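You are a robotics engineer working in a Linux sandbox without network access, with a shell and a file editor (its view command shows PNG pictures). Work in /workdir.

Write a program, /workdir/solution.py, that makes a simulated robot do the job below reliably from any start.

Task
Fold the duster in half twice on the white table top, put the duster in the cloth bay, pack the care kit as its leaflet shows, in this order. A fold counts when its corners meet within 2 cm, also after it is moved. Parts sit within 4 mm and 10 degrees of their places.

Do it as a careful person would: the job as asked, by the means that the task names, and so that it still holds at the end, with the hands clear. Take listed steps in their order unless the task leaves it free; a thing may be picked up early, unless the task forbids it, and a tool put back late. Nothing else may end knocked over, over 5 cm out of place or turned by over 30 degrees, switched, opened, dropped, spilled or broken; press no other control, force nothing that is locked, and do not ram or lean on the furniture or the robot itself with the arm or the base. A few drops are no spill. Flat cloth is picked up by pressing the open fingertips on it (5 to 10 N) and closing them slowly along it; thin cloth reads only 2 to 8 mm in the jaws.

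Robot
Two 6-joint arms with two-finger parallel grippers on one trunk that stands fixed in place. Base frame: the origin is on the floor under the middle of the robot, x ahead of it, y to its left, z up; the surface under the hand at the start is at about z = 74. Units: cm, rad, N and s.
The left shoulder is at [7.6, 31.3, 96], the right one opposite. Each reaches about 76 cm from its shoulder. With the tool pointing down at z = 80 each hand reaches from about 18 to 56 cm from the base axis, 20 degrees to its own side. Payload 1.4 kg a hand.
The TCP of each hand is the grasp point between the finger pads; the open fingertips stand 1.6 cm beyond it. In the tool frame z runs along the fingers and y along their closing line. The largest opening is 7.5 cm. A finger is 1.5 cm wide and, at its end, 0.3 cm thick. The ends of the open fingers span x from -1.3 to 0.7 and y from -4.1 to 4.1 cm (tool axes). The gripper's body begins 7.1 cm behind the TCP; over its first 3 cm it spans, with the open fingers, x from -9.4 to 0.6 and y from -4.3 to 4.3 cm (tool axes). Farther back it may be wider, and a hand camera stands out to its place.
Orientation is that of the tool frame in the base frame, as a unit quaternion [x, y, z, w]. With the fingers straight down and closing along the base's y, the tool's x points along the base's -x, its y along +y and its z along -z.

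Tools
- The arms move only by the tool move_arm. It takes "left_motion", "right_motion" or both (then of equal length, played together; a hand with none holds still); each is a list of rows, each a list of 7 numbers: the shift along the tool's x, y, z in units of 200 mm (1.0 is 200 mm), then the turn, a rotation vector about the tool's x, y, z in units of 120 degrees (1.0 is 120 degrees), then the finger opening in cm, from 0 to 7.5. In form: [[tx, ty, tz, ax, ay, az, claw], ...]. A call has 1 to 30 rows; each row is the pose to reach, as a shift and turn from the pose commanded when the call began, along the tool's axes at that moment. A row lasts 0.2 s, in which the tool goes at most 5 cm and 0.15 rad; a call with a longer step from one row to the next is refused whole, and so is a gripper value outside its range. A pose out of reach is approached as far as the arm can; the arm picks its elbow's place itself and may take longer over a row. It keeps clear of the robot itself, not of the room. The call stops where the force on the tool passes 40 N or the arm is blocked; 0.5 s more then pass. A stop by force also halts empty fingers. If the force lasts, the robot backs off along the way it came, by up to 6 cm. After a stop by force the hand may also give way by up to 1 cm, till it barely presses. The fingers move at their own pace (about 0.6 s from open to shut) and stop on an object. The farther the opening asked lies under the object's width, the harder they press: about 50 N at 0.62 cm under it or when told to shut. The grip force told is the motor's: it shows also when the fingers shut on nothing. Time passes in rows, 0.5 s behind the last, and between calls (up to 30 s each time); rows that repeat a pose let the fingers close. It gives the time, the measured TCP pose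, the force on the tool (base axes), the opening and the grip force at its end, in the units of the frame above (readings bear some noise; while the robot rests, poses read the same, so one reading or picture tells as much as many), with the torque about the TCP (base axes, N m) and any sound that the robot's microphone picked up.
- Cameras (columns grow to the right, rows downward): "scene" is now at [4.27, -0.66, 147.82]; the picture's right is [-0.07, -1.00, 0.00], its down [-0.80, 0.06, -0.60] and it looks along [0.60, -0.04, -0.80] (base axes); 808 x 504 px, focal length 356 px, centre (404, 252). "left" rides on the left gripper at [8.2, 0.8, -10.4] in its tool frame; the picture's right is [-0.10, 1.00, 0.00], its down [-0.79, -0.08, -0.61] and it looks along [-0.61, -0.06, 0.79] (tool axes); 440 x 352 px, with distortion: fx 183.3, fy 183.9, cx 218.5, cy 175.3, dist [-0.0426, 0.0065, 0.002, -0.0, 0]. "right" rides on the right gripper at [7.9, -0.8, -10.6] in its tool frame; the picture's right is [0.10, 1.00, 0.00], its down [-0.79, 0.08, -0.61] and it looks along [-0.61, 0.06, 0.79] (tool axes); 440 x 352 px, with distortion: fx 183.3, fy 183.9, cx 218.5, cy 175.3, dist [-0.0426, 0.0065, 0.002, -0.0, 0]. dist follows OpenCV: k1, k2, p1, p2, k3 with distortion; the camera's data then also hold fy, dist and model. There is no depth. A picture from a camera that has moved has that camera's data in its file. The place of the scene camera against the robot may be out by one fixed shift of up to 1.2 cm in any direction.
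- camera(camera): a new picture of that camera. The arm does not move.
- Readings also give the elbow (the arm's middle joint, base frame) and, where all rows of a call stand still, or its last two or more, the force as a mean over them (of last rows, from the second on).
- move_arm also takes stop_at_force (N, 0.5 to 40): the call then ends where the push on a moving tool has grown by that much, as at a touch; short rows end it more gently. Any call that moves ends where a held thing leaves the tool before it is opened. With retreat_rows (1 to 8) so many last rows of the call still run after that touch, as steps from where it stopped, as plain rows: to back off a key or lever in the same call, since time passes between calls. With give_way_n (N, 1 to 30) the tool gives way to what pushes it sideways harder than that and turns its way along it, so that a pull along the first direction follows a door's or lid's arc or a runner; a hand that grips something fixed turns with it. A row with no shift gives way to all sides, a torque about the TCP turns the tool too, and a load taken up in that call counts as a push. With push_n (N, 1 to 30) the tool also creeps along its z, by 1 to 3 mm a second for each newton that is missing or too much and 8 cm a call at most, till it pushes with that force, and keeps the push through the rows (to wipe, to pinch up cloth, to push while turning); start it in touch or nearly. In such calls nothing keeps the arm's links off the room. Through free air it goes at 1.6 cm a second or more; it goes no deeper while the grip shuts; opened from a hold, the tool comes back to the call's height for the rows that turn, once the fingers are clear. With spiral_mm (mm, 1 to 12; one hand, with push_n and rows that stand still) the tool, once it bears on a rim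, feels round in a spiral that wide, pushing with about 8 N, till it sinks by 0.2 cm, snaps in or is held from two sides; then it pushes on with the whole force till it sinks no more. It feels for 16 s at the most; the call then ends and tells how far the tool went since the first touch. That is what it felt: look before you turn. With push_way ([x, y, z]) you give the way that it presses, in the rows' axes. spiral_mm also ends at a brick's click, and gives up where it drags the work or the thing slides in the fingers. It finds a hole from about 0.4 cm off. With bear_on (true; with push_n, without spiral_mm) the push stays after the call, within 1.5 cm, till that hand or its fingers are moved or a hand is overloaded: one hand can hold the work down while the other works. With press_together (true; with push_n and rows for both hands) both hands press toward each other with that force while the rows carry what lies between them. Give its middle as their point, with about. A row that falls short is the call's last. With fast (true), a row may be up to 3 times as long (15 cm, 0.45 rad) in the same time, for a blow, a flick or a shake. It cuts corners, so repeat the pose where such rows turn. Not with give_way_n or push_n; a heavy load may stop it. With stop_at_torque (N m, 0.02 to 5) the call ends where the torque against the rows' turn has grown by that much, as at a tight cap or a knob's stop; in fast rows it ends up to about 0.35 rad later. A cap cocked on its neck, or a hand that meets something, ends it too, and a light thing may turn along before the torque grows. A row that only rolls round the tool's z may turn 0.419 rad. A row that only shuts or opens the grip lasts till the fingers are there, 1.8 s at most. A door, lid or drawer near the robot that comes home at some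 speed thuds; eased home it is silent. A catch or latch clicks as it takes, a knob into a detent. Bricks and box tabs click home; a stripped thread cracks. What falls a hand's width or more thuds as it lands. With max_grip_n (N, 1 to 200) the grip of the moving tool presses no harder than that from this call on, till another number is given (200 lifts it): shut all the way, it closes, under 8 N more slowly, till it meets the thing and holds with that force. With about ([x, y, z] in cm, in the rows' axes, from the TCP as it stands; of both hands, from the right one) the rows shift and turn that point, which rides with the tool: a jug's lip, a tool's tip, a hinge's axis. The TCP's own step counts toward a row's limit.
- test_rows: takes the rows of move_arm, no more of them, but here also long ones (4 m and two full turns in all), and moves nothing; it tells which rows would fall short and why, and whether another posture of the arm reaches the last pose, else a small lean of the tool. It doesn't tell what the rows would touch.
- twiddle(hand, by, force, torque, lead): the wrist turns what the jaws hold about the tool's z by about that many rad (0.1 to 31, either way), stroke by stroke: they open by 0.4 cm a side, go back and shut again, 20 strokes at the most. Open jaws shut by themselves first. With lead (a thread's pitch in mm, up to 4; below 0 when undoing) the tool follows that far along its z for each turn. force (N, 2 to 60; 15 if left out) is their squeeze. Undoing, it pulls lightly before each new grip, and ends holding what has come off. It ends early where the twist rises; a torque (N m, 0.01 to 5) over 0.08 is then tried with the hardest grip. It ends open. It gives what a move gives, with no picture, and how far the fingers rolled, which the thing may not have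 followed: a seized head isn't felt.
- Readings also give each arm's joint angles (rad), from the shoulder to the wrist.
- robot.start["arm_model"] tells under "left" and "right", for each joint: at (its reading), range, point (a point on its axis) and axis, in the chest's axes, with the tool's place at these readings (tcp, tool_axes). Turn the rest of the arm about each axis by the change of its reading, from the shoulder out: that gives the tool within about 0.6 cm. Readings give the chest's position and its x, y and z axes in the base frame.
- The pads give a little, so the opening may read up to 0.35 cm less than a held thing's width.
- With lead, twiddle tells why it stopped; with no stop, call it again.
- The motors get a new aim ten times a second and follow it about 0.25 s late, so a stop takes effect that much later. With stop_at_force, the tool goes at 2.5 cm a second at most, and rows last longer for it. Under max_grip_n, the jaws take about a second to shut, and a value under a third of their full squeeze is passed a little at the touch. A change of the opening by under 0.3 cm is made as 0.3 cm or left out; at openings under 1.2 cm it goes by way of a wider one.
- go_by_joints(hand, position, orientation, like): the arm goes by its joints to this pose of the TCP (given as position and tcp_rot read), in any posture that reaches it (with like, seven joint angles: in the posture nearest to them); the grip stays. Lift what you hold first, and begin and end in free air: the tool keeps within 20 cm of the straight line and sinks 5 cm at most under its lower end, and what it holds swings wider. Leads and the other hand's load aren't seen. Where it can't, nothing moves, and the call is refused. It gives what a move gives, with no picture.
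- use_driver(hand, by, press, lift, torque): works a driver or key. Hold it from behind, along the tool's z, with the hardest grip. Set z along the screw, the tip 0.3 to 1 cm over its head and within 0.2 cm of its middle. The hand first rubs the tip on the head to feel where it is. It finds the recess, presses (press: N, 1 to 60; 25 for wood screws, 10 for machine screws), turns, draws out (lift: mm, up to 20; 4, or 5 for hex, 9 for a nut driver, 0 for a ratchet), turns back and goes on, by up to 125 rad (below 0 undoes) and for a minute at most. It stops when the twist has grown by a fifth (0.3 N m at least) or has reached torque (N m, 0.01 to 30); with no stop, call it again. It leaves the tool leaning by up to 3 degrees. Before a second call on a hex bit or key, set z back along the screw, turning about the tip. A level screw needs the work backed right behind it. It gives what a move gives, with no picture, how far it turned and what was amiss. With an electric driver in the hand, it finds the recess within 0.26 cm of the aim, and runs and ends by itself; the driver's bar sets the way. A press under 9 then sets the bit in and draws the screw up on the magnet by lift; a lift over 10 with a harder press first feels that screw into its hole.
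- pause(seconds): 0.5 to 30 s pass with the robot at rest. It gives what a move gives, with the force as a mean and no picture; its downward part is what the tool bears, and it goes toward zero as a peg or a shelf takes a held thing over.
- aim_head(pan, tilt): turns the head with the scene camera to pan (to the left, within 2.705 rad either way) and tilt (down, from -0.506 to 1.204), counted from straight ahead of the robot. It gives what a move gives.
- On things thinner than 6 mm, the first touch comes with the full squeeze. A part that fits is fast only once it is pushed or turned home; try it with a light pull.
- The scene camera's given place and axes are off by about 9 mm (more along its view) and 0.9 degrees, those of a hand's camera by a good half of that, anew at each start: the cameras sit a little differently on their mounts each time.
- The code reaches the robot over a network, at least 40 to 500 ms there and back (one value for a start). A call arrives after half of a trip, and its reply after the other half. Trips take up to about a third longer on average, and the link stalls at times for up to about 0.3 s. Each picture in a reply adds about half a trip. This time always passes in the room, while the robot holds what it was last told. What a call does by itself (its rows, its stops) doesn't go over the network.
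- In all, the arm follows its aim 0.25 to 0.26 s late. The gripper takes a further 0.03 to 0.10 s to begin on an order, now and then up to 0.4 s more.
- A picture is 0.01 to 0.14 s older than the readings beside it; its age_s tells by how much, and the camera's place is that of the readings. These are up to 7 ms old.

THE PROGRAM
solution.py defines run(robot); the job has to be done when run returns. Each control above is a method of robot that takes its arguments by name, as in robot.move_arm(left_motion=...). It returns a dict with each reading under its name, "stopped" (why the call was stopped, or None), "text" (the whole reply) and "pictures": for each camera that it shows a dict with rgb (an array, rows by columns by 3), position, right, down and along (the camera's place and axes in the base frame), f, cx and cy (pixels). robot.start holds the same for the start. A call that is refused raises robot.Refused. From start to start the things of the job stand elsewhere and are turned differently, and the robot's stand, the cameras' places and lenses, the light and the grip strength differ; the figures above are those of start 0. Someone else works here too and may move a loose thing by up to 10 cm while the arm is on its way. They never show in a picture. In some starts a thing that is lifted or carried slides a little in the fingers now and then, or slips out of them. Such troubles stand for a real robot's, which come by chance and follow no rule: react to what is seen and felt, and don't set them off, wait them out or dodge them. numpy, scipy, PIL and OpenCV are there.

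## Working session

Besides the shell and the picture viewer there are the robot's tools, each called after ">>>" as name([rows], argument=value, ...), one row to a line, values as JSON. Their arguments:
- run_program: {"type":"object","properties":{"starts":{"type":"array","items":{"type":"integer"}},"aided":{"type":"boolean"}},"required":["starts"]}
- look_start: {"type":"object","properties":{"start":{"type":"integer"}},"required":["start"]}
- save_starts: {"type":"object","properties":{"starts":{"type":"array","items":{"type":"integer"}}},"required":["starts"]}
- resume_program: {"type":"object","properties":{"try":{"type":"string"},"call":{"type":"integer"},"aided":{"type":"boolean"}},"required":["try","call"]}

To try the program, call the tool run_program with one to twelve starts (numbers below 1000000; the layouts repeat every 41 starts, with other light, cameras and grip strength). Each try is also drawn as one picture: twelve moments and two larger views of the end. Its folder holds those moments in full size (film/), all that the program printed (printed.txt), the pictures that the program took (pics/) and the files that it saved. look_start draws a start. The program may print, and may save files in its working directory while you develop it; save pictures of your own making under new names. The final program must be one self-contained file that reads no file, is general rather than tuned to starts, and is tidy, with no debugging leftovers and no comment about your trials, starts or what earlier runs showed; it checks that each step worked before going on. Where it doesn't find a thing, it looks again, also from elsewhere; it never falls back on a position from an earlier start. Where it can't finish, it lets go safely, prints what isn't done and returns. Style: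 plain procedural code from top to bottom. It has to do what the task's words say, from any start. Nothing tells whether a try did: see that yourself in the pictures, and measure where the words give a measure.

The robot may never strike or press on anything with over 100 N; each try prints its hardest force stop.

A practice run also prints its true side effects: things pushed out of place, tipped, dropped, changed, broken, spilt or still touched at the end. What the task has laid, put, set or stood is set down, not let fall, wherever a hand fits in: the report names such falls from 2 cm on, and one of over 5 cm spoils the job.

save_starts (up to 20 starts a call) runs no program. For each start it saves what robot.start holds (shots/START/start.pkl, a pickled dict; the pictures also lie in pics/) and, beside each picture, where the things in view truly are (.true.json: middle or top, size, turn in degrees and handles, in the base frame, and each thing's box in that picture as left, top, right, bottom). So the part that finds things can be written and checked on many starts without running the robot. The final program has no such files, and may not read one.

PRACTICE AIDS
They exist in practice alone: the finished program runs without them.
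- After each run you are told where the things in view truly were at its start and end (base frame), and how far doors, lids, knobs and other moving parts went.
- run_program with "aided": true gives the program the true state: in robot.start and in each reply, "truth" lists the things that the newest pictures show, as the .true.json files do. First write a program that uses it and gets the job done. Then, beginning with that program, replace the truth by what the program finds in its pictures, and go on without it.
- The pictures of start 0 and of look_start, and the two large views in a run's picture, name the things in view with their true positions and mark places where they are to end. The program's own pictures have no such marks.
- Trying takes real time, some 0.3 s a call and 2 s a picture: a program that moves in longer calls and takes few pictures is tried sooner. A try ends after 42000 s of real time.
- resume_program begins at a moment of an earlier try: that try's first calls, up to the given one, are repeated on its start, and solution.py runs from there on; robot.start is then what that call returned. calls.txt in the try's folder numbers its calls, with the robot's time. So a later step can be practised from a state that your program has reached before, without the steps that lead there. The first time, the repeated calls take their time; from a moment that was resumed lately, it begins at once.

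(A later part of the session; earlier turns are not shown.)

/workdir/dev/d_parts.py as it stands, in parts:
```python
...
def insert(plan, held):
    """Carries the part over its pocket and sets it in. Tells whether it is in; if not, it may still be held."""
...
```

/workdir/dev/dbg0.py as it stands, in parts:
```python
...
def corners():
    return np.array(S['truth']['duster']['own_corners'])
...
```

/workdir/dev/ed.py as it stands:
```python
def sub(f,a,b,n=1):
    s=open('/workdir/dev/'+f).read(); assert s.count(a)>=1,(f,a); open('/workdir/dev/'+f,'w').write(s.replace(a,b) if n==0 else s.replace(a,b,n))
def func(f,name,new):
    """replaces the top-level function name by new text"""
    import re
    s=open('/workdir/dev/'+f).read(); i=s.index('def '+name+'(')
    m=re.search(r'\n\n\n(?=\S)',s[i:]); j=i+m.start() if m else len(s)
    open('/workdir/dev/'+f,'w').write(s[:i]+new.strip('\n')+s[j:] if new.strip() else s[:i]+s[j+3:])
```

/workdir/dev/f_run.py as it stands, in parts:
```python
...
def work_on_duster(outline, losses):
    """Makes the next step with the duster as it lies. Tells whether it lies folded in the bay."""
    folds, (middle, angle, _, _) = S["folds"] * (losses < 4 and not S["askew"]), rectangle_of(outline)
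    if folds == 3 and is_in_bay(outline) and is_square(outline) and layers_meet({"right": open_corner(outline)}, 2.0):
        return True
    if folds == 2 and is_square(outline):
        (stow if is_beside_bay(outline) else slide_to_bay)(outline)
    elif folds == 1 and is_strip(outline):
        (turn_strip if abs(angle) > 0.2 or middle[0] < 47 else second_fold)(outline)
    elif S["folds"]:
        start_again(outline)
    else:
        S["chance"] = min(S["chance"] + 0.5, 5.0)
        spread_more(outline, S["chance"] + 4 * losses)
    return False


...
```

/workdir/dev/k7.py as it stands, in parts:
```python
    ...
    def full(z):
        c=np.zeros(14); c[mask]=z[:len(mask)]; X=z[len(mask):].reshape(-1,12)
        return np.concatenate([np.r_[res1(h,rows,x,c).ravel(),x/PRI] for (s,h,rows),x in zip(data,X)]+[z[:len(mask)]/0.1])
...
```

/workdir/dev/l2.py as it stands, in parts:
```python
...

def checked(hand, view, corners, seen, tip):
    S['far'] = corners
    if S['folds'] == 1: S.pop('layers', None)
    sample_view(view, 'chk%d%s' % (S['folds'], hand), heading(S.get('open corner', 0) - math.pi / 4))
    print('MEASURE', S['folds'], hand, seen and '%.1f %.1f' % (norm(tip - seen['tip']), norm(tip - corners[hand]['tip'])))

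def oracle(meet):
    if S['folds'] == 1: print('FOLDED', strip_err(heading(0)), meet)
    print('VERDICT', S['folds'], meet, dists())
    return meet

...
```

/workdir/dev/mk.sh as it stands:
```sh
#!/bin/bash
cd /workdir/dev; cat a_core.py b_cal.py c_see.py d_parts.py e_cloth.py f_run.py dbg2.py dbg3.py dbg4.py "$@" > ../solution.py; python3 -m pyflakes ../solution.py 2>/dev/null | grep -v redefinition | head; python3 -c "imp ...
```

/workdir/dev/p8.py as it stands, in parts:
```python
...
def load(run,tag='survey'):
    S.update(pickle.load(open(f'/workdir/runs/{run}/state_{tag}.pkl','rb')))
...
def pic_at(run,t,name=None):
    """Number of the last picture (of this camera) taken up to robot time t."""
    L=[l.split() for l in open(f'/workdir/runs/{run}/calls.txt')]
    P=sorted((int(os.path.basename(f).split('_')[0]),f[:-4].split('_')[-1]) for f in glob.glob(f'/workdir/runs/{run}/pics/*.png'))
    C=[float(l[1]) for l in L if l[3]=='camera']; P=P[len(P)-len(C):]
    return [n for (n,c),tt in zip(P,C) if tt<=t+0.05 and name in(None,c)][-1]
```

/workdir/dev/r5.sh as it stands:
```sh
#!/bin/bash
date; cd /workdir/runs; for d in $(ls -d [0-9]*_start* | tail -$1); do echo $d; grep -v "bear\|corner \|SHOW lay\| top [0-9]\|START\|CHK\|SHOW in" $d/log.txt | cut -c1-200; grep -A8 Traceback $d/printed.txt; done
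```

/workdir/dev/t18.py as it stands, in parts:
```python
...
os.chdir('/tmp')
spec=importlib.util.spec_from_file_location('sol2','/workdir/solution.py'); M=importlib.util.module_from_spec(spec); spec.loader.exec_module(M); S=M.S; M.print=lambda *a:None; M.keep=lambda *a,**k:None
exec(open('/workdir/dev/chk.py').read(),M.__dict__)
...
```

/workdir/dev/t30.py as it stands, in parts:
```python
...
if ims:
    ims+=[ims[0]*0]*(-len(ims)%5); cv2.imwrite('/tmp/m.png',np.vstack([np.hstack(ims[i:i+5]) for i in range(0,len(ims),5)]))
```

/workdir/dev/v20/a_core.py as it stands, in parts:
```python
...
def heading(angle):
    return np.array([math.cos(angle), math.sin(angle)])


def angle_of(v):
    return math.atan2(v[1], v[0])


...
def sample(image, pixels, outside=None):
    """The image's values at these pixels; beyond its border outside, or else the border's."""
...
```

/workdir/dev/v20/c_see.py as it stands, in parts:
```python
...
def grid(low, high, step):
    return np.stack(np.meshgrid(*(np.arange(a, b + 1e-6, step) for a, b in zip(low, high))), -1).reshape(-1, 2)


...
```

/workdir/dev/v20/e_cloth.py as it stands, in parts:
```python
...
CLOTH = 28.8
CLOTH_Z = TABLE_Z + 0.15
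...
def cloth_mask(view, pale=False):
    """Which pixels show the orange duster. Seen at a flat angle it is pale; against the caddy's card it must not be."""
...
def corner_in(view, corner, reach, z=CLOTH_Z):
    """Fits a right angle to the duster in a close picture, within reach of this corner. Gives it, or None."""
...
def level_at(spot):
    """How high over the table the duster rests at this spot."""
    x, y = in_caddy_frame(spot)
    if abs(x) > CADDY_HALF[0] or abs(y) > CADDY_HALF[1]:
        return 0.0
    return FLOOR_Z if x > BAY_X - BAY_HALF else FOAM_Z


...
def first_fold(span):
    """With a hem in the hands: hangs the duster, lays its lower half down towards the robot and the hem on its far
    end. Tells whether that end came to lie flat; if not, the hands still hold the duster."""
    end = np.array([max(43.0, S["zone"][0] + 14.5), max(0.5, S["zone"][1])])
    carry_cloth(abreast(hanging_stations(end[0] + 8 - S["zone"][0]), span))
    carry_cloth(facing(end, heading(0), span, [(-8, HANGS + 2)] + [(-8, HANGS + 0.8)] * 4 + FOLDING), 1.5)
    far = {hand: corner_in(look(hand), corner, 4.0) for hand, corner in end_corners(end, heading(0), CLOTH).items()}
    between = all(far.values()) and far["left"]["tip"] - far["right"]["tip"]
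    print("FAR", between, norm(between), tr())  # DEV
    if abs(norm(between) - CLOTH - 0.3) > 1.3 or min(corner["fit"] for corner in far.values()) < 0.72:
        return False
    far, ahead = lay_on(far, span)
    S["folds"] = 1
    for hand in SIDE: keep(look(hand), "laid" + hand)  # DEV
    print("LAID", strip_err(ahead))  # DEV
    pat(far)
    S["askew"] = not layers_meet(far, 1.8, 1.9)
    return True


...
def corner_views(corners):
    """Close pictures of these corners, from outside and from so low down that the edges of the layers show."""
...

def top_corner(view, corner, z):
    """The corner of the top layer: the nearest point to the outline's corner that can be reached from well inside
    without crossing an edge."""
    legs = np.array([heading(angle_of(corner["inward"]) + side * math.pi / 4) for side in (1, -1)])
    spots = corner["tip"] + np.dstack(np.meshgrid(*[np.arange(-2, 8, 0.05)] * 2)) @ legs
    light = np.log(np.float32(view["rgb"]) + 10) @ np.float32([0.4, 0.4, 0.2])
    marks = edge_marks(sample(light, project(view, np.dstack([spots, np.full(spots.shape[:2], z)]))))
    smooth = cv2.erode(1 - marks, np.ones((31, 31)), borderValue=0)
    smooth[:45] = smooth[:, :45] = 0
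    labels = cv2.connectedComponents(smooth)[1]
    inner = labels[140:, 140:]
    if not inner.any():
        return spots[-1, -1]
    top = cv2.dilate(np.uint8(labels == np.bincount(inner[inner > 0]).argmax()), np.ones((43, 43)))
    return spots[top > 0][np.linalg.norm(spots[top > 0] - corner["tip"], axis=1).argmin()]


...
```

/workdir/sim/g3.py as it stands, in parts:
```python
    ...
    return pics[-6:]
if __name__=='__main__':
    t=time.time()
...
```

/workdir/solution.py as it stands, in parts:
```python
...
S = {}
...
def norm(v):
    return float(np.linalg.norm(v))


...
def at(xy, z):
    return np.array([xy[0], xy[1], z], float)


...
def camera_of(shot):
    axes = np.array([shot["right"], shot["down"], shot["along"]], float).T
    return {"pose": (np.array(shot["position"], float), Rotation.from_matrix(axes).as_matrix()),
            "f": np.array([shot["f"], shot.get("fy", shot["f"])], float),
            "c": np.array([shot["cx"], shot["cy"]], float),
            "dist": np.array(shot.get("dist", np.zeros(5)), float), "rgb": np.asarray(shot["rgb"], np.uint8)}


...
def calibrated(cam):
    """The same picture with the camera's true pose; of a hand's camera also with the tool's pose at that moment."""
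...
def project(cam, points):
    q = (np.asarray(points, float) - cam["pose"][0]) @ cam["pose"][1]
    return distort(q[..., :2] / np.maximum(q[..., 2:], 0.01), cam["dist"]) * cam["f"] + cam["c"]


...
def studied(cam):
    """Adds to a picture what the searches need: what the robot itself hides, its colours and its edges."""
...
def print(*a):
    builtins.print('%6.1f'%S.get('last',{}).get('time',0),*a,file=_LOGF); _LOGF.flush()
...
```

```bash
cd /workdir/dev; cat > t34.py <<'EOF'
import sys,glob,pickle,cv2,math,json,re,numpy as np,importlib.util,os
os.chdir('/tmp')
spec=importlib.util.spec_from_file_location('sol2','/workdir/solution.py'); M=importlib.util.module_from_spec(spec); spec.loader.exec_module(M); S=M.S; M.print=lambda *a:None; M.keep=lambda *a,**k:None
np.set_printoptions(precision=1,suppress=True,linewidth=200)
def pic(run,t,name,g):
    L=[l.split() for l in open(run+'/calls.txt')]
    P=sorted((int(os.path.basename(f).split('_')[0]),f[:-4].split('_')[-1],f) for f in glob.glob(run+'/pics/*.png'))
    C=[float(l[1]) for l in L if l[3]=='camera']; n=min(len(C),len(P))
    f=[p[2] for p,tt in zip(P[-n:],C[-n:]) if tt<=t+0.06 and p[1]==name][-1]
    j=json.load(open(f[:-3]+'json')); j['rgb']=cv2.imread(f)[:,:,::-1].copy()
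    return M.studied(M.calibrated(dict(M.camera_of(j),name=name,gap=g)))
def cases():
    for f in sorted(glob.glob('/workdir/runs/*/v*chk2left.pkl')):
        run=os.path.dirname(f); k=sorted(glob.glob(run+'/v*chk2left.pkl')).index(f)
        L=open(run+'/log.txt').read().splitlines(); i=[i for i,l in enumerate(L) if 'CHK2LEFT' in l][k]
        td=[float(l.split()[0]) for l in L[:i] if 'SHOW down' in l]; tl=[float(l.split()[0]) for l in L[:i] if 'SHOW lay' in l]
        d=pickle.load(open(f,'rb'))
        if not td or not d['truth']: continue
        S.update(d['S']); C=np.array(d['truth'][0])[S['layers']]+M.at(d['gauge'],0); true=np.linalg.norm(C[:,None]-C,axis=2).max()
        yield dict(name=run.split('/')[-1].replace('start','')+'ab'[k%2],C=C,true=true,view=M.studied(d['view']),far=d['S']['far']['left'],down=pic(run,td[-1],'left',0.2),lay=pic(run,tl[-1],'left',0.2),txt=L[i].split('LEFT')[1])
def crop(view,spot,k=2.0,size=(230,190),pts=()):
    im=cv2.resize(view['rgb'][:,:,::-1],None,fx=k,fy=k,interpolation=cv2.INTER_CUBIC)
    for q,col in pts: cv2.circle(im,tuple(int(v) for v in (M.project(view,q)+.5)*k),2,col,-1)
    u=(M.project(view,spot)+.5)*k
    return cv2.getRectSubPix(im,size,(float(u[0]),float(u[1])))[::-1,::-1].copy()
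def sheet(ims,n):
    while len(ims)%n: ims.append(ims[0]*0)
    cv2.imwrite('/tmp/m.png',np.vstack([np.hstack(ims[i:i+n]) for i in range(0,len(ims),n)]))
if __name__=='__main__':
    ims=[]
    for c in cases():
        if c['true']>4.2: continue
        spot=M.at(c['C'][:,:2].mean(0)+1.5*c['far']['inward'],74.4)
        im=np.hstack([crop(c['down'],spot,1.7),crop(c['view'],spot,1.5,pts=[(q,(255,0,0)) for q in c['C']])])
        cv2.putText(im,c['name']+c['txt'],(2,12),0,0.38,(255,0,0),1); ims.append((c['true'],im))
    sheet([i for _,i in sorted(ims,key=lambda a:a[0])],4); print(len(ims))
EOF
python3 t34.py
```

```text
26
```

View /tmp/m.png

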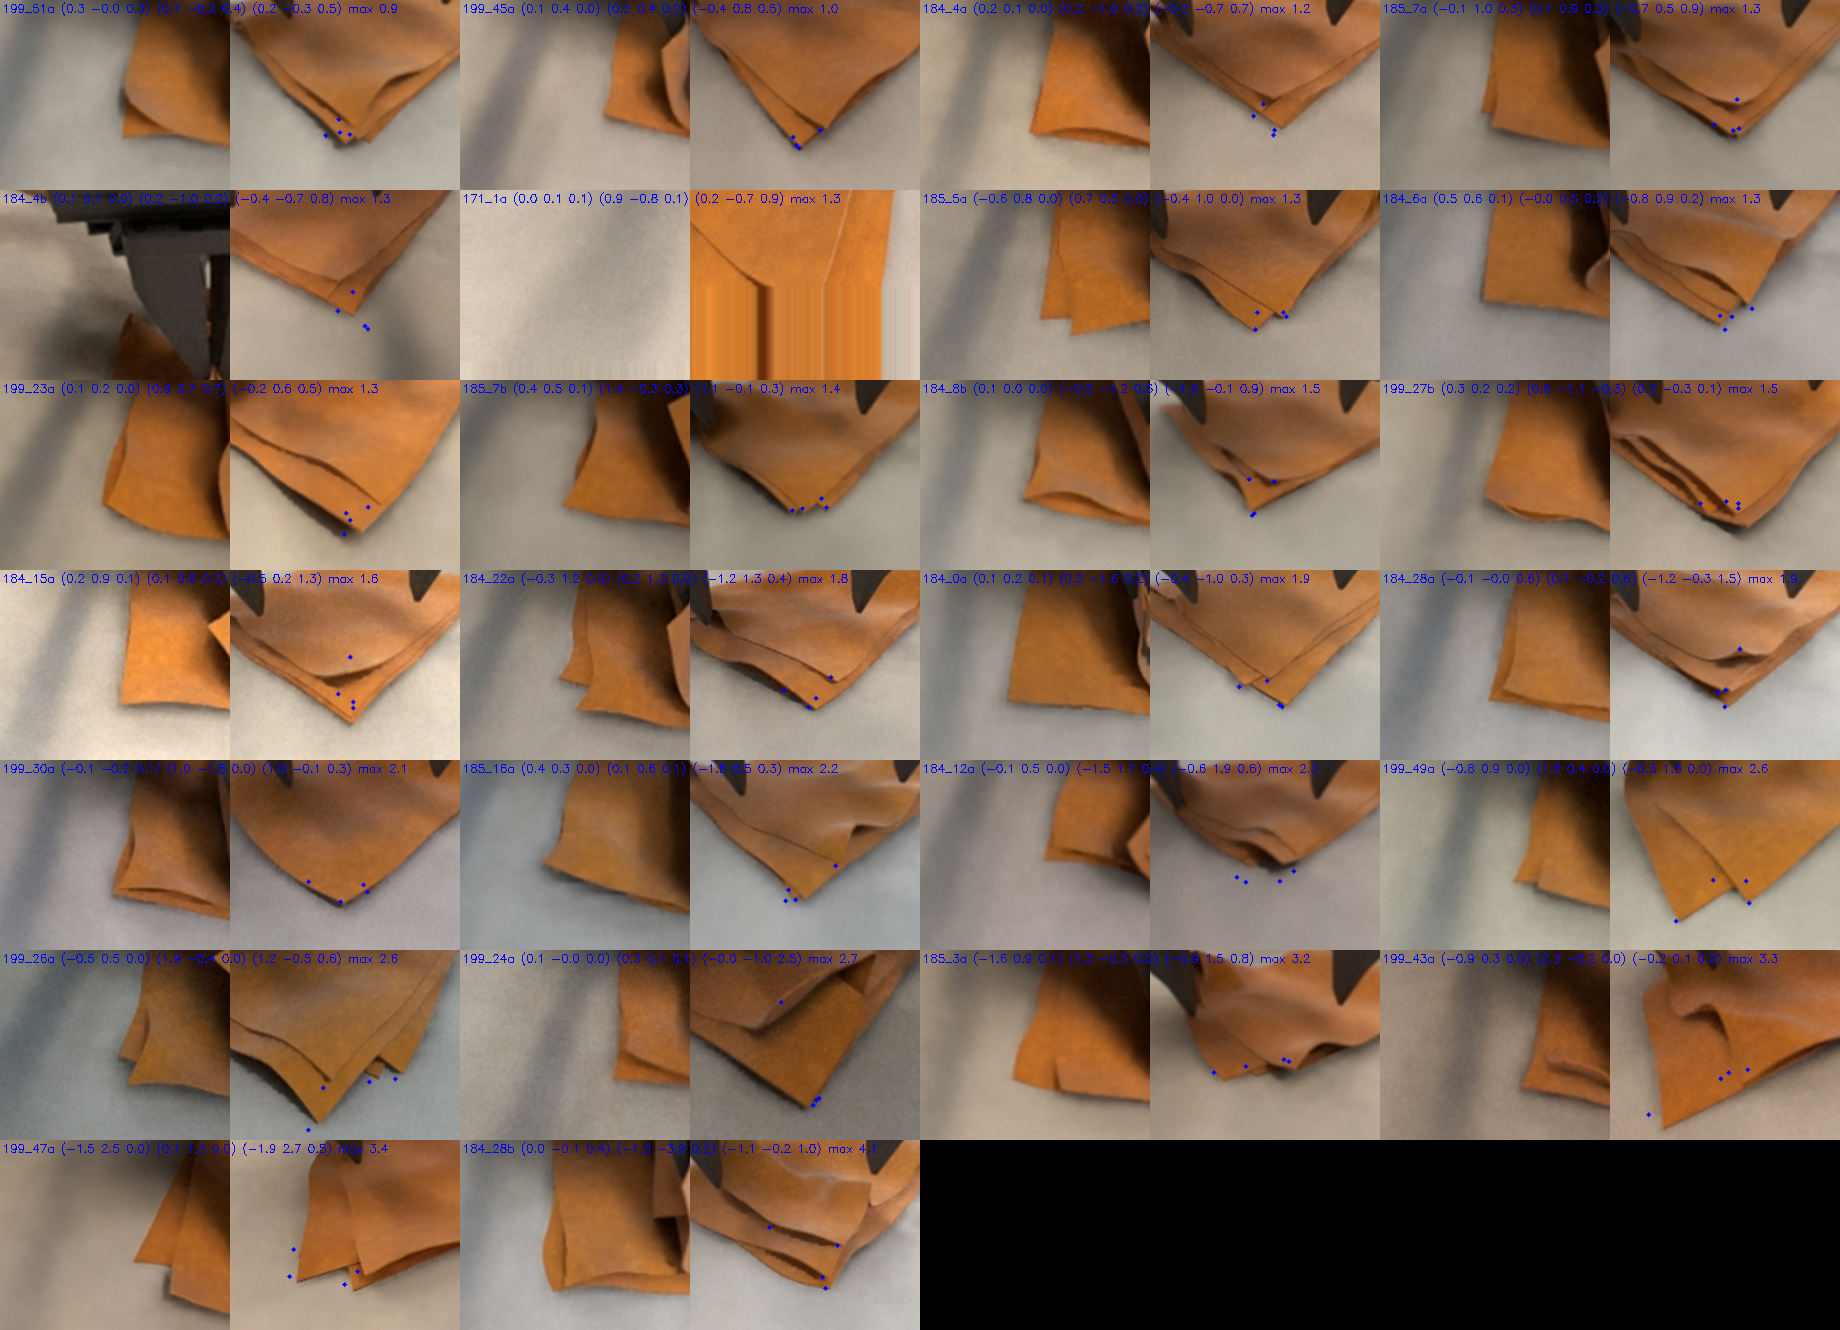

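```bash
cd /workdir/dev; cat > t35.py <<'EOF'
from t34 import *
def tips(view,corner,z):
    legs=np.array([M.heading(M.angle_of(corner["inward"])+s*math.pi/4) for s in (1,-1)])
    spots=M.grid((-3,-3),(5,5),0.1)
    cov=M.sample(np.float32(M.cloth_mask(view,True)),M.project(view,np.column_stack([corner['tip']+spots@legs,np.full(len(spots),z)])),0)>0.5
    s=spots[cov]
    return [corner['tip']+s[(s@M.heading(a)).argmin()]@legs for a in (0.35,1.22)]
def dia(P): P=np.array(P); return np.linalg.norm(P[:,None]-P,axis=2).max()
rows=[];ims=[]
for c in cases():
    if c['true']>5 or c['name'] in('184_4b','171_1a'): continue
    z=M.CLOTH_Z+0.2; far=c['far']
    F=M.corner_in(c['down'],far,2.5,z) or far
    O=M.corner_in(c['view'],dict(F,legs=6.0),3.0,z)
    if not O: print(c['name'],c['true'],None); continue
    T=M.top_corner(c['view'],O,z); FT=tips(c['down'],F,z); OT=tips(c['view'],O,z)
    A=np.array([M.heading(M.angle_of(-O["inward"])+s*math.pi/4) for s in (-1,1)]); rel=lambda P:((np.array(P)[...,:2]-c['C'][0,:2])@A.T).round(1).tolist()
    rows.append((c['true'],'%-8s true %.1f | T-O %.1f T-far %.1f T-F %.1f dia(T,OT) %.1f dia(T,O,F) %.1f dia(T,OT,F) %.1f all %.1f fit %.2f %.2f| F %s FT %s OT %s T %s'%(c['name'],c['true'],dia([T,O['tip']]),dia([T,far['tip']]),dia([T,F['tip']]),dia([T]+OT),dia([T,O['tip'],F['tip']]),dia([T,F['tip']]+OT),dia([T]+OT+FT),O['fit'],F.get('fit',0),rel(F['tip']),rel(FT),rel(OT),rel(T))))
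for r in sorted(rows): print(r[1])
EOF
PYTHONPATH=. python3 t35.py
```

```text
Traceback (most recent call last):
  File "/workdir/dev/t35.py", line 1, in <module>
    from t34 import *
  File "/workdir/dev/t34.py", line 1, in <module>
    import sys,glob,pickle,cv2,math,json,re,numpy as np,importlib.util,os
ModuleNotFoundError: No module named 'cv2'
```

```bash
cd /workdir/dev; python3 t35.py
```

```text
199_43a 3.269556544854363 None
199_51a  true 0.9 | T-O 1.6 T-far 1.2 T-F 1.3 dia(T,OT) 1.4 dia(T,O,F) 1.6 dia(T,OT,F) 1.6 all 1.8 fit 0.80 0.81| F [-1.2, 0.4] FT [[-1.4, 0.5], [-1.4, 0.5]] OT [[-0.1, 0.7], [0.4, 0.2]] T [-0.4, -0.7]
199_45a  true 1.0 | T-O 1.0 T-far 2.4 T-F 1.7 dia(T,OT) 0.9 dia(T,O,F) 2.5 dia(T,OT,F) 2.5 all 2.8 fit 0.78 0.80| F [-2.3, 0.1] FT [[-2.5, -0.2], [-2.3, -0.3]] OT [[0.1, 0.6], [0.1, 0.6]] T [-0.7, 0.1]
184_4a   true 1.2 | T-O 1.8 T-far 2.2 T-F 1.4 dia(T,OT) 1.8 dia(T,O,F) 1.8 dia(T,OT,F) 1.8 all 1.8 fit 0.81 0.79| F [-1.1, 0.2] FT [[-1.4, 0.4], [-1.2, 0.3]] OT [[-0.1, 0.3], [-0.0, 0.1]] T [-1.3, -1.1]
185_7a   true 1.3 | T-O 2.0 T-far 1.9 T-F 1.1 dia(T,OT) 1.7 dia(T,O,F) 2.0 dia(T,OT,F) 1.7 all 1.7 fit 0.80 0.79| F [-0.6, 1.0] FT [[-1.3, 0.7], [-0.8, -0.0]] OT [[-0.0, 1.1], [0.2, 0.9]] T [-1.2, -0.0]
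185_5a   true 1.3 | T-O 1.1 T-far 1.4 T-F 1.3 dia(T,OT) 1.3 dia(T,O,F) 2.3 dia(T,OT,F) 2.5 all 3.4 fit 0.75 0.76| F [-1.5, 1.0] FT [[-2.4, 1.2], [-1.4, 0.6]] OT [[0.7, 0.8], [0.9, 0.7]] T [-0.3, 0.6]
184_6a   true 1.3 | T-O 2.2 T-far 2.2 T-F 0.9 dia(T,OT) 2.1 dia(T,O,F) 2.2 dia(T,OT,F) 2.1 all 2.1 fit 0.79 0.80| F [-0.7, -0.0] FT [[-1.0, -0.0], [-0.8, -0.1]] OT [[0.5, 0.4], [0.6, 0.2]] T [-1.6, 0.2]
199_23a  true 1.3 | T-O 1.7 T-far 0.5 T-F 0.5 dia(T,OT) 1.6 dia(T,O,F) 1.7 dia(T,OT,F) 1.6 all 2.0 fit 0.81 0.82| F [-0.6, 0.9] FT [[-1.5, 0.7], [-0.7, 0.3]] OT [[0.3, 0.7], [0.5, 0.4]] T [-1.1, 0.9]
185_7b   true 1.4 | T-O 0.5 T-far 0.9 T-F 1.4 dia(T,OT) 1.2 dia(T,O,F) 1.7 dia(T,OT,F) 1.9 all 1.9 fit 0.76 0.76| F [-0.3, 0.2] FT [[-0.3, 0.3], [-0.1, 0.1]] OT [[0.7, 0.7], [1.5, -0.2]] T [1.0, 0.2]
184_8b   true 1.5 | T-O 2.1 T-far 2.2 T-F 1.1 dia(T,OT) 2.1 dia(T,O,F) 2.1 dia(T,OT,F) 2.1 all 2.1 fit 0.80 0.79| F [-1.1, 0.0] FT [[-1.5, -0.2], [-1.2, -0.4]] OT [[0.1, 0.1], [0.1, 0.1]] T [-1.7, -0.9]
199_27b  true 1.5 | T-O 1.3 T-far 0.2 T-F 0.2 dia(T,OT) 0.9 dia(T,O,F) 1.5 dia(T,OT,F) 1.2 all 2.2 fit 0.79 0.82| F [-0.6, 0.2] FT [[-1.6, 0.2], [-0.6, -0.5]] OT [[0.3, 0.6], [0.6, 0.2]] T [-0.4, 0.2]
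184_15a  true 1.6 | T-O 2.3 T-far 1.7 T-F 1.7 dia(T,OT) 2.3 dia(T,O,F) 2.3 dia(T,OT,F) 2.3 all 2.5 fit 0.79 0.79| F [-1.3, 0.8] FT [[-1.6, 0.9], [-1.4, 0.7]] OT [[0.8, 1.3], [0.8, 1.3]] T [-0.4, -0.6]
184_22a  true 1.8 | T-O 2.0 T-far 2.2 T-F 0.9 dia(T,OT) 2.1 dia(T,O,F) 2.0 dia(T,OT,F) 2.1 all 2.1 fit 0.78 0.72| F [-0.8, 1.7] FT [[-1.7, 1.8], [-1.0, 0.6]] OT [[0.1, 1.8], [0.4, 1.6]] T [-1.7, 1.5]
184_0a   true 1.9 | T-O 1.7 T-far 1.9 T-F 1.4 dia(T,OT) 1.7 dia(T,O,F) 1.7 dia(T,OT,F) 1.7 all 1.7 fit 0.82 0.81| F [0.0, 0.1] FT [[-0.1, -0.1], [-0.1, -0.1]] OT [[0.0, 0.4], [0.0, 0.4]] T [-0.8, -1.1]
184_28a  true 1.9 | T-O 2.6 T-far 2.6 T-F 2.1 dia(T,OT) 2.4 dia(T,O,F) 2.6 dia(T,OT,F) 2.4 all 2.4 fit 0.80 0.79| F [-1.4, 0.3] FT [[-1.6, 0.2], [-1.5, 0.1]] OT [[0.0, 0.1], [0.0, 0.1]] T [-1.4, -1.9]
199_30a  true 2.1 | T-O 0.6 T-far 1.7 T-F 1.7 dia(T,OT) 0.4 dia(T,O,F) 2.1 dia(T,OT,F) 2.0 all 2.1 fit 0.78 0.83| F [-0.8, 0.2] FT [[-0.9, 0.1], [-0.8, 0.0]] OT [[0.9, -0.0], [1.1, -0.3]] T [0.9, -0.1]
185_16a  true 2.2 | T-O 2.5 T-far 2.5 T-F 1.7 dia(T,OT) 2.5 dia(T,O,F) 2.5 dia(T,OT,F) 2.5 all 2.5 fit 0.82 0.78| F [-0.5, 0.4] FT [[-0.6, -0.0], [-0.5, -0.1]] OT [[-0.0, 0.9], [0.3, 0.6]] T [-2.0, -0.6]
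184_12a  true 2.3 | T-O 2.9 T-far 4.1 T-F 2.1 dia(T,OT) 2.8 dia(T,O,F) 2.9 dia(T,OT,F) 2.8 all 2.8 fit 0.76 0.74| F [-1.6, -0.3] FT [[-2.0, -0.0], [-2.0, -0.0]] OT [[-2.1, 1.1], [-0.7, 0.0]] T [-3.4, 0.9]
199_49a  true 2.6 | T-O 1.5 T-far 1.6 T-F 1.7 dia(T,OT) 2.6 dia(T,O,F) 3.1 dia(T,OT,F) 3.8 all 3.7 fit 0.58 0.81| F [-2.0, 1.1] FT [[-1.9, 0.7], [-1.8, 0.5]] OT [[-0.1, 1.7], [1.7, 0.5]] T [-0.5, 1.9]
199_26a  true 2.6 | T-O 1.3 T-far 1.1 T-F 1.1 dia(T,OT) 2.5 dia(T,O,F) 2.2 dia(T,OT,F) 2.5 all 3.0 fit 0.71 0.82| F [-0.7, -0.1] FT [[-1.2, 0.2], [-0.7, -0.9]] OT [[-0.6, 0.7], [1.7, -0.3]] T [0.4, -0.2]
199_24a  true 2.7 | T-O 3.7 T-far 4.2 T-F 4.1 dia(T,OT) 3.8 dia(T,O,F) 4.1 dia(T,OT,F) 4.1 all 4.1 fit 0.77 0.83| F [-2.5, 0.1] FT [[-2.5, 0.1], [-2.5, 0.1]] OT [[0.4, 0.1], [0.5, -0.0]] T [-0.6, -3.5]
185_3a   true 3.2 | T-O 2.5 T-far 2.7 T-F 1.0 dia(T,OT) 2.1 dia(T,O,F) 2.5 dia(T,OT,F) 2.3 all 2.4 fit 0.74 0.77| F [-0.9, 1.2] FT [[-1.1, 1.1], [-1.0, 1.0]] OT [[1.2, 0.7], [1.3, 0.5]] T [-0.8, 0.2]
199_47a  true 3.4 | T-O 1.9 T-far 3.0 T-F 3.0 dia(T,OT) 2.5 dia(T,O,F) 3.0 dia(T,OT,F) 3.0 all 4.8 fit 0.72 0.69| F [-3.2, 2.2] FT [[-5.1, 2.0], [-3.1, 1.1]] OT [[-1.9, 2.9], [-0.3, 1.9]] T [-0.5, 0.9]
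184_28b  true 4.1 | T-O 3.0 T-far 3.2 T-F 2.2 dia(T,OT) 2.7 dia(T,O,F) 3.0 dia(T,OT,F) 2.7 all 2.7 fit 0.77 0.79| F [-0.0, -0.2] FT [[-0.6, -0.0], [-0.4, -0.6]] OT [[0.2, 0.2], [0.6, -0.6]] T [-2.1, -1.0]
184_8a   true 4.9 | T-O 3.1 T-far 3.6 T-F 2.1 dia(T,OT) 3.3 dia(T,O,F) 3.1 dia(T,OT,F) 3.9 all 3.7 fit 0.57 0.75| F [-0.7, 0.3] FT [[-0.8, -0.1], [-0.8, -0.1]] OT [[0.1, 0.2], [2.3, -2.2]] T [-0.2, -1.8]
```

```bash
cd /workdir/dev; cat > t36.py <<'EOF'
from t34 import *
exec(open('/workdir/dev/t35.py').read().split('rows=[]')[0])
rows=[];ims=[]
for f in sorted(sum((glob.glob('/workdir/runs/'+g) for g in sys.argv[1:]),[])):
    d=pickle.load(open(f,'rb')); S.update(d['S']); view=M.studied(d['view']); corner=d['S']['far'][view['name']]
    if not d['truth']: continue
    z=M.CLOTH_Z+0.2+M.level_at(corner['tip']+5*corner['inward'])
    O=M.corner_in(view,dict(corner,legs=6.0),3.0,z); c=O or corner
    C=np.array(d['truth'][0])+M.at(d['gauge'],0); C=C[np.argsort(np.linalg.norm(C[:,:2]-c['tip'],axis=1))][:2 if 'chk1' in f else 4]
    name=f.split('runs/')[1][:-4].replace('start','')
    T=M.top_corner(view,c,z)
    try: OT=tips(view,c,z)
    except ValueError: continue
    rows.append((dia(C),'%-24s true %.1f xy %.1f | T-O %.1f T-far %.1f dia %.1f fit %.2f'%(name,dia(C),dia(C[:,:2]),dia([T,c['tip']]),dia([T,corner['tip']]),dia([T]+OT),O['fit'] if O else 0)))
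    im=crop(view,M.at(c['tip']+2*c['inward'],z),2.5,(310,260),[(M.at(q,z),(0,255,0)) for q in OT]+[(M.at(T,z),(0,0,255))]+[(q,(255,0,0)) for q in C]); cv2.putText(im,rows[-1][1][:42].replace('  ',''),(2,12),0,0.4,(255,255,255),1); ims.append((dia(C),im))
for r in sorted(rows): print(r[1])
sheet([i for _,i in sorted(ims,key=lambda a:a[0])],6)
EOF
python3 t36.py '*/v*chk3*.pkl'; cp /tmp/m.png /tmp/m3.png;  python3 t36.py '199*/v*chk1*.pkl'
```

```text
199_51/v113_chk3right    true 0.7 xy 0.6 | T-O 0.8 T-far 0.7 dia 0.6 fit 0.82
185_5/v070_chk3right     true 1.3 xy 1.3 | T-O 0.7 T-far 0.9 dia 3.2 fit 0.79
199_27/v163_chk3right    true 1.4 xy 1.4 | T-O 0.7 T-far 0.6 dia 2.2 fit 0.81
199_26/v063_chk3right    true 1.4 xy 1.4 | T-O 1.2 T-far 1.0 dia 1.4 fit 0.81
174_1/v013_chk3right     true 1.7 xy 1.4 | T-O 1.7 T-far 1.8 dia 3.3 fit 0.81
164_29/v082_chk3right    true 1.9 xy 1.9 | T-O 0.3 T-far 0.9 dia 2.0 fit 0.80
199_30/v099_chk3right    true 2.1 xy 2.1 | T-O 1.3 T-far 1.1 dia 1.8 fit 0.76
172_1/v013_chk3right     true 2.6 xy 2.4 | T-O 2.6 T-far 2.4 dia 2.5 fit 0.81
184_22/v077_chk3right    true 2.8 xy 2.7 | T-O 2.5 T-far 2.3 dia 4.0 fit 0.81
199_49/v075_chk3right    true 3.0 xy 3.0 | T-O 2.8 T-far 1.1 dia 2.8 fit 0.68
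173_1/v014_chk3right     true 3.1 xy 3.0 | T-O 3.2 T-far 3.3 dia 3.5 fit 0.72
171_1/v028_chk3right     true 3.3 xy 3.1 | T-O 3.5 T-far 2.3 dia 3.5 fit 0.67
199_45/v111_chk1right    true 0.2 xy 0.0 | T-O 0.5 T-far 0.2 dia 0.6 fit 0.82
199_49/v112_chk1right    true 0.2 xy 0.2 | T-O 0.7 T-far 1.5 dia 0.9 fit 0.79
199_49/v045_chk1left     true 0.3 xy 0.2 | T-O 0.8 T-far 1.0 dia 1.2 fit 0.78
199_30/v071_chk1right    true 0.3 xy 0.3 | T-O 0.8 T-far 0.9 dia 0.7 fit 0.78
199_51/v083_chk1left     true 0.4 xy 0.4 | T-O 0.7 T-far 0.6 dia 0.6 fit 0.79
199_29/v071_chk1left     true 0.5 xy 0.5 | T-O 0.3 T-far 0.3 dia 0.2 fit 0.81
199_43/v104_chk1left     true 0.6 xy 0.4 | T-O 0.5 T-far 0.8 dia 0.5 fit 0.80
199_29/v074_chk1right    true 0.6 xy 0.4 | T-O 0.6 T-far 1.2 dia 0.4 fit 0.79
199_47/v028_chk1left     true 0.9 xy 0.8 | T-O 0.3 T-far 0.9 dia 0.2 fit 0.80
199_45/v044_chk1right    true 0.9 xy 0.5 | T-O 0.7 T-far 0.2 dia 0.4 fit 0.81
199_23/v085_chk1right    true 0.9 xy 0.9 | T-O 1.1 T-far 1.6 dia 1.4 fit 0.78
199_24/v066_chk1left     true 0.9 xy 0.2 | T-O 0.4 T-far 1.1 dia 0.4 fit 0.80
199_27/v136_chk1right    true 0.9 xy 0.8 | T-O 0.8 T-far 0.5 dia 1.8 fit 0.76
199_30/v068_chk1left     true 1.0 xy 1.0 | T-O 1.6 T-far 0.9 dia 1.3 fit 0.79
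199_30/v041_chk1left     true 1.0 xy 0.5 | T-O 0.0 T-far 0.0 dia 3.0 fit 0.00
199_49/v048_chk1right    true 1.1 xy 0.6 | T-O 0.9 T-far 0.4 dia 1.0 fit 0.82
199_49/v109_chk1left     true 1.1 xy 0.2 | T-O 2.4 T-far 2.3 dia 2.0 fit 0.78
199_29/v037_chk1left     true 1.2 xy 1.2 | T-O 0.6 T-far 0.8 dia 1.4 fit 0.76
199_26/v036_chk1right    true 1.2 xy 1.1 | T-O 0.9 T-far 1.3 dia 0.6 fit 0.79
199_45/v041_chk1left     true 1.2 xy 0.1 | T-O 1.1 T-far 0.4 dia 1.0 fit 0.75
199_24/v069_chk1right    true 1.3 xy 0.3 | T-O 1.4 T-far 0.5 dia 1.4 fit 0.78
199_27/v054_chk1left     true 1.4 xy 1.3 | T-O 0.3 T-far 1.3 dia 0.3 fit 0.80
199_51/v086_chk1right    true 1.4 xy 0.2 | T-O 1.2 T-far 0.8 dia 1.1 fit 0.79
199_30/v044_chk1right    true 1.4 xy 0.6 | T-O 1.2 T-far 0.4 dia 1.1 fit 0.77
199_27/v133_chk1left     true 1.4 xy 0.6 | T-O 1.6 T-far 0.4 dia 1.4 fit 0.80
199_23/v082_chk1left     true 1.5 xy 1.4 | T-O 0.4 T-far 0.7 dia 0.3 fit 0.79
199_26/v033_chk1left     true 1.5 xy 0.2 | T-O 1.4 T-far 0.1 dia 0.9 fit 0.70
199_43/v107_chk1right    true 1.6 xy 0.9 | T-O 1.7 T-far 0.2 dia 1.4 fit 0.77
199_21/v072_chk1left     true 1.7 xy 1.4 | T-O 1.4 T-far 0.5 dia 2.5 fit 0.74
199_27/v057_chk1right    true 1.8 xy 0.9 | T-O 1.3 T-far 0.5 dia 2.6 fit 0.73
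199_21/v045_chk1left     true 1.9 xy 1.7 | T-O 1.0 T-far 0.7 dia 2.1 fit 0.73
199_47/v031_chk1right    true 1.9 xy 0.9 | T-O 1.1 T-far 0.4 dia 0.8 fit 0.74
199_21/v075_chk1right    true 2.4 xy 2.4 | T-O 1.9 T-far 2.4 dia 2.3 fit 0.64
199_45/v108_chk1left     true 2.8 xy 1.7 | T-O 3.1 T-far 2.7 dia 3.2 fit 0.81
199_43/v059_chk1left     true 3.0 xy 2.8 | T-O 4.3 T-far 3.3 dia 4.1 fit 0.80
199_29/v040_chk1right    true 3.3 xy 3.1 | T-O 2.5 T-far 2.3 dia 2.2 fit 0.69
199_21/v048_chk1right    true 3.4 xy 3.4 | T-O 0.0 T-far 0.0 dia 3.2 fit 0.00
199_49/v179_chk1left     true 3.6 xy 3.5 | T-O 2.1 T-far 1.8 dia 1.9 fit 0.73
199_49/v182_chk1right    true 4.0 xy 3.9 | T-O 0.8 T-far 0.8 dia 3.3 fit 0.00
199_43/v062_chk1right    true 5.5 xy 5.5 | T-O 2.4 T-far 2.4 dia 2.1 fit 0.79
```

View /tmp/m3.png

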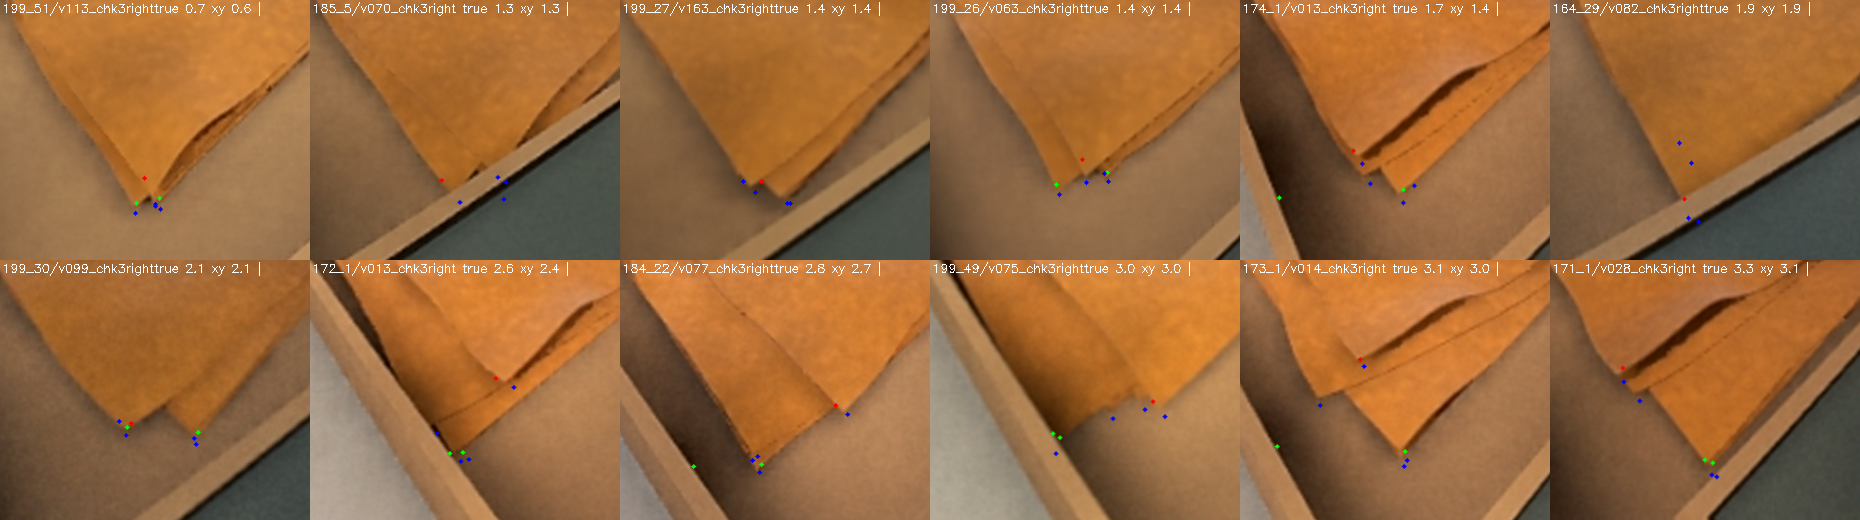

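```bash
cd /workdir/dev; mkdir -p v21; cp a_core.py b_cal.py c_see.py d_parts.py e_cloth.py f_run.py l2.py v21/; cat > /tmp/e.py <<'EOF'
import sys; sys.path.insert(0,'/workdir/dev')
from ed import *
func('e_cloth.py','layers_meet','''def outer_tips(view, corner, z):
    """The tips of the layers that stick out the most on either side of this corner."""
    legs, spots = legs_of(corner), grid((-3, -3), (5, 5), 0.1)
    strength = sample(cv2.GaussianBlur(view["tones"][..., :2].sum(2), (0, 0), 0.7),
                      project(view, np.column_stack([corner["tip"] + spots @ legs, np.full(len(spots), z)])))
    cloth, ground = np.median(strength[spots.min(1) > 0.5]), np.median(strength[spots.min(1) < -1])
    on_cloth = spots[strength > 0.6 * cloth + 0.4 * ground]
    on_cloth = on_cloth[cKDTree(on_cloth).query_ball_point(on_cloth, 0.45, return_length=True) > 12]
    return [corner["tip"] + on_cloth[(on_cloth @ heading(angle)).argmin()] @ legs for angle in (0.35, 1.22)]


def layers_meet(corners, apart, over=math.inf):
    """Whether at these corners the tips of the layers that show lie less than apart from each other, and the top one
    less than over from where the corner is given."""
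    views, meet = corner_views(corners), True
    for hand, corner in corners.items():
        z = CLOTH_Z + 0.2 + level_at(corner["tip"] + 5 * corner["inward"])
        seen = corner_in(views[hand], dict(corner, legs=6.0), 3.0, z)
        tips = seen and [top_corner(views[hand], seen, z), seen["tip"], *outer_tips(views[hand], seen, z)]
        meet &= bool(seen and max(norm(a - b) for a in tips for b in tips) < apart and norm(tips[0] - corner["tip"]) < over)
        checked(hand, views[hand], corners, seen, tips)  # DEV
    meet = oracle(meet)  # DEV
    return meet
''')
sub('e_cloth.py','''def top_corner(view, corner, z):''','''def legs_of(corner):
    return np.array([heading(angle_of(corner["inward"]) + side * math.pi / 4) for side in (1, -1)])


def top_corner(view, corner, z):''')
sub('e_cloth.py','''    legs = np.array([heading(angle_of(corner["inward"]) + side * math.pi / 4) for side in (1, -1)])
    spots = corner["tip"] + np.dstack(np.meshgrid(*[np.arange(-2, 8, 0.05)] * 2)) @ legs
''','''    spots = corner["tip"] + np.dstack(np.meshgrid(*[np.arange(-2, 8, 0.05)] * 2)) @ legs_of(corner)
''')
sub('l2.py',"""def checked(hand, view, corners, seen, tip):""","""def checked(hand, view, corners, seen, tips):""")
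sub('l2.py',"""(norm(tip - seen['tip']), norm(tip - corners[hand]['tip']))""","""(max(norm(a - b) for a in tips for b in tips), norm(tips[0] - corners[hand]['tip']))""")
sub('e_cloth.py','''    if abs(norm(between) - CLOTH - 0.3) > 1.3 or min(corner["fit"] for corner in far.values()) < 0.72:''','''    if abs(norm(between) - CLOTH - 0.3) > 1.3 or abs(between[0]) > 1.5 or min(corner["fit"] for corner in far.values()) < 0.72:''')
sub('t36.py',"tips(view,c,z)","M.outer_tips(view,c,z)+[c['tip']]")
EOF
python3 /tmp/e.py; ./mk.sh l2.py; python3 t36.py '*/v*chk3*.pkl'; cp /tmp/m.png /tmp/m3.png;  python3 t36.py '18[45]*/v*chk2left.pkl' '199*/v*chk2left.pkl' | head -26; python3 -c "
import cv2,numpy as np; cv2.imwrite('/tmp/m.png',np.vstack([cv2.imread('/tmp/m3.png'),cv2.imread('/tmp/m.png')[:1040]]))"
```

```text
199_51/v113_chk3right    true 0.7 xy 0.6 | T-O 0.8 T-far 0.7 dia 0.8 fit 0.82
185_5/v070_chk3right     true 1.3 xy 1.3 | T-O 0.7 T-far 0.9 dia 2.4 fit 0.79
199_27/v163_chk3right    true 1.4 xy 1.4 | T-O 0.7 T-far 0.6 dia 1.1 fit 0.81
199_26/v063_chk3right    true 1.4 xy 1.4 | T-O 1.2 T-far 1.0 dia 1.3 fit 0.81
174_1/v013_chk3right     true 1.7 xy 1.4 | T-O 1.7 T-far 1.8 dia 3.4 fit 0.81
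164_29/v082_chk3right    true 1.9 xy 1.9 | T-O 0.3 T-far 0.9 dia 4.1 fit 0.80
199_30/v099_chk3right    true 2.1 xy 2.1 | T-O 1.3 T-far 1.1 dia 1.8 fit 0.76
172_1/v013_chk3right     true 2.6 xy 2.4 | T-O 2.6 T-far 2.4 dia 2.6 fit 0.81
184_22/v077_chk3right    true 2.8 xy 2.7 | T-O 2.5 T-far 2.3 dia 4.0 fit 0.81
199_49/v075_chk3right    true 3.0 xy 3.0 | T-O 2.8 T-far 1.1 dia 2.8 fit 0.68
173_1/v014_chk3right     true 3.1 xy 3.0 | T-O 3.2 T-far 3.3 dia 3.6 fit 0.72
171_1/v028_chk3right     true 3.3 xy 3.1 | T-O 3.5 T-far 2.3 dia 3.5 fit 0.67
199_51/v104_chk2left     true 0.9 xy 0.8 | T-O 1.6 T-far 1.2 dia 1.6 fit 0.79
199_45/v062_chk2left     true 1.0 xy 0.9 | T-O 1.0 T-far 2.3 dia 1.0 fit 0.76
184_4/v059_chk2left      true 1.2 xy 1.1 | T-O 1.8 T-far 2.2 dia 1.8 fit 0.82
185_7/v074_chk2left      true 1.3 xy 1.0 | T-O 2.0 T-far 1.9 dia 2.0 fit 0.83
184_4/v063_chk2left      true 1.3 xy 1.1 | T-O 2.0 T-far 2.5 dia 2.0 fit 0.82
185_5/v062_chk2left      true 1.3 xy 1.3 | T-O 1.0 T-far 1.4 dia 1.2 fit 0.78
184_6/v075_chk2left      true 1.3 xy 1.3 | T-O 2.2 T-far 2.2 dia 2.2 fit 0.82
199_23/v103_chk2left     true 1.3 xy 1.1 | T-O 1.7 T-far 0.5 dia 1.7 fit 0.81
185_7/v138_chk2left      true 1.4 xy 1.4 | T-O 0.6 T-far 0.9 dia 1.2 fit 0.79
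184_8/v150_chk2left      true 1.5 xy 1.3 | T-O 2.2 T-far 2.2 dia 2.2 fit 0.82
199_27/v154_chk2left     true 1.5 xy 1.4 | T-O 1.3 T-far 0.2 dia 1.3 fit 0.79
184_15/v095_chk2left     true 1.6 xy 1.0 | T-O 2.3 T-far 1.7 dia 2.3 fit 0.81
184_22/v069_chk2left     true 1.8 xy 1.8 | T-O 2.0 T-far 2.2 dia 2.1 fit 0.80
184_0/v067_chk2left      true 1.9 xy 1.9 | T-O 1.7 T-far 1.9 dia 1.7 fit 0.82
184_28/v064_chk2left     true 1.9 xy 1.3 | T-O 2.6 T-far 2.6 dia 2.6 fit 0.83
199_30/v090_chk2left     true 2.1 xy 2.1 | T-O 0.6 T-far 1.7 dia 0.6 fit 0.78
185_16/v065_chk2left     true 2.2 xy 2.1 | T-O 2.5 T-far 2.5 dia 2.5 fit 0.82
184_12/v075_chk2left     true 2.3 xy 2.3 | T-O 2.9 T-far 4.1 dia 2.9 fit 0.77
199_49/v066_chk2left     true 2.6 xy 2.6 | T-O 1.5 T-far 1.6 dia 2.6 fit 0.60
199_26/v054_chk2left     true 2.6 xy 2.6 | T-O 1.3 T-far 1.1 dia 2.5 fit 0.71
199_24/v088_chk2left     true 2.7 xy 1.1 | T-O 3.7 T-far 4.2 dia 3.7 fit 0.77
185_3/v063_chk2left      true 3.2 xy 3.2 | T-O 2.5 T-far 2.7 dia 2.5 fit 0.77
199_43/v126_chk2left     true 3.3 xy 3.3 | T-O 0.0 T-far 0.0 dia 3.0 fit 0.00
199_47/v049_chk2left     true 3.4 xy 3.3 | T-O 1.9 T-far 3.0 dia 2.5 fit 0.72
184_28/v117_chk2left     true 4.1 xy 4.1 | T-O 3.0 T-far 3.1 dia 3.0 fit 0.79
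184_8/v078_chk2left      true 4.9 xy 4.9 | T-O 3.1 T-far 3.6 dia 3.2 fit 0.60
```

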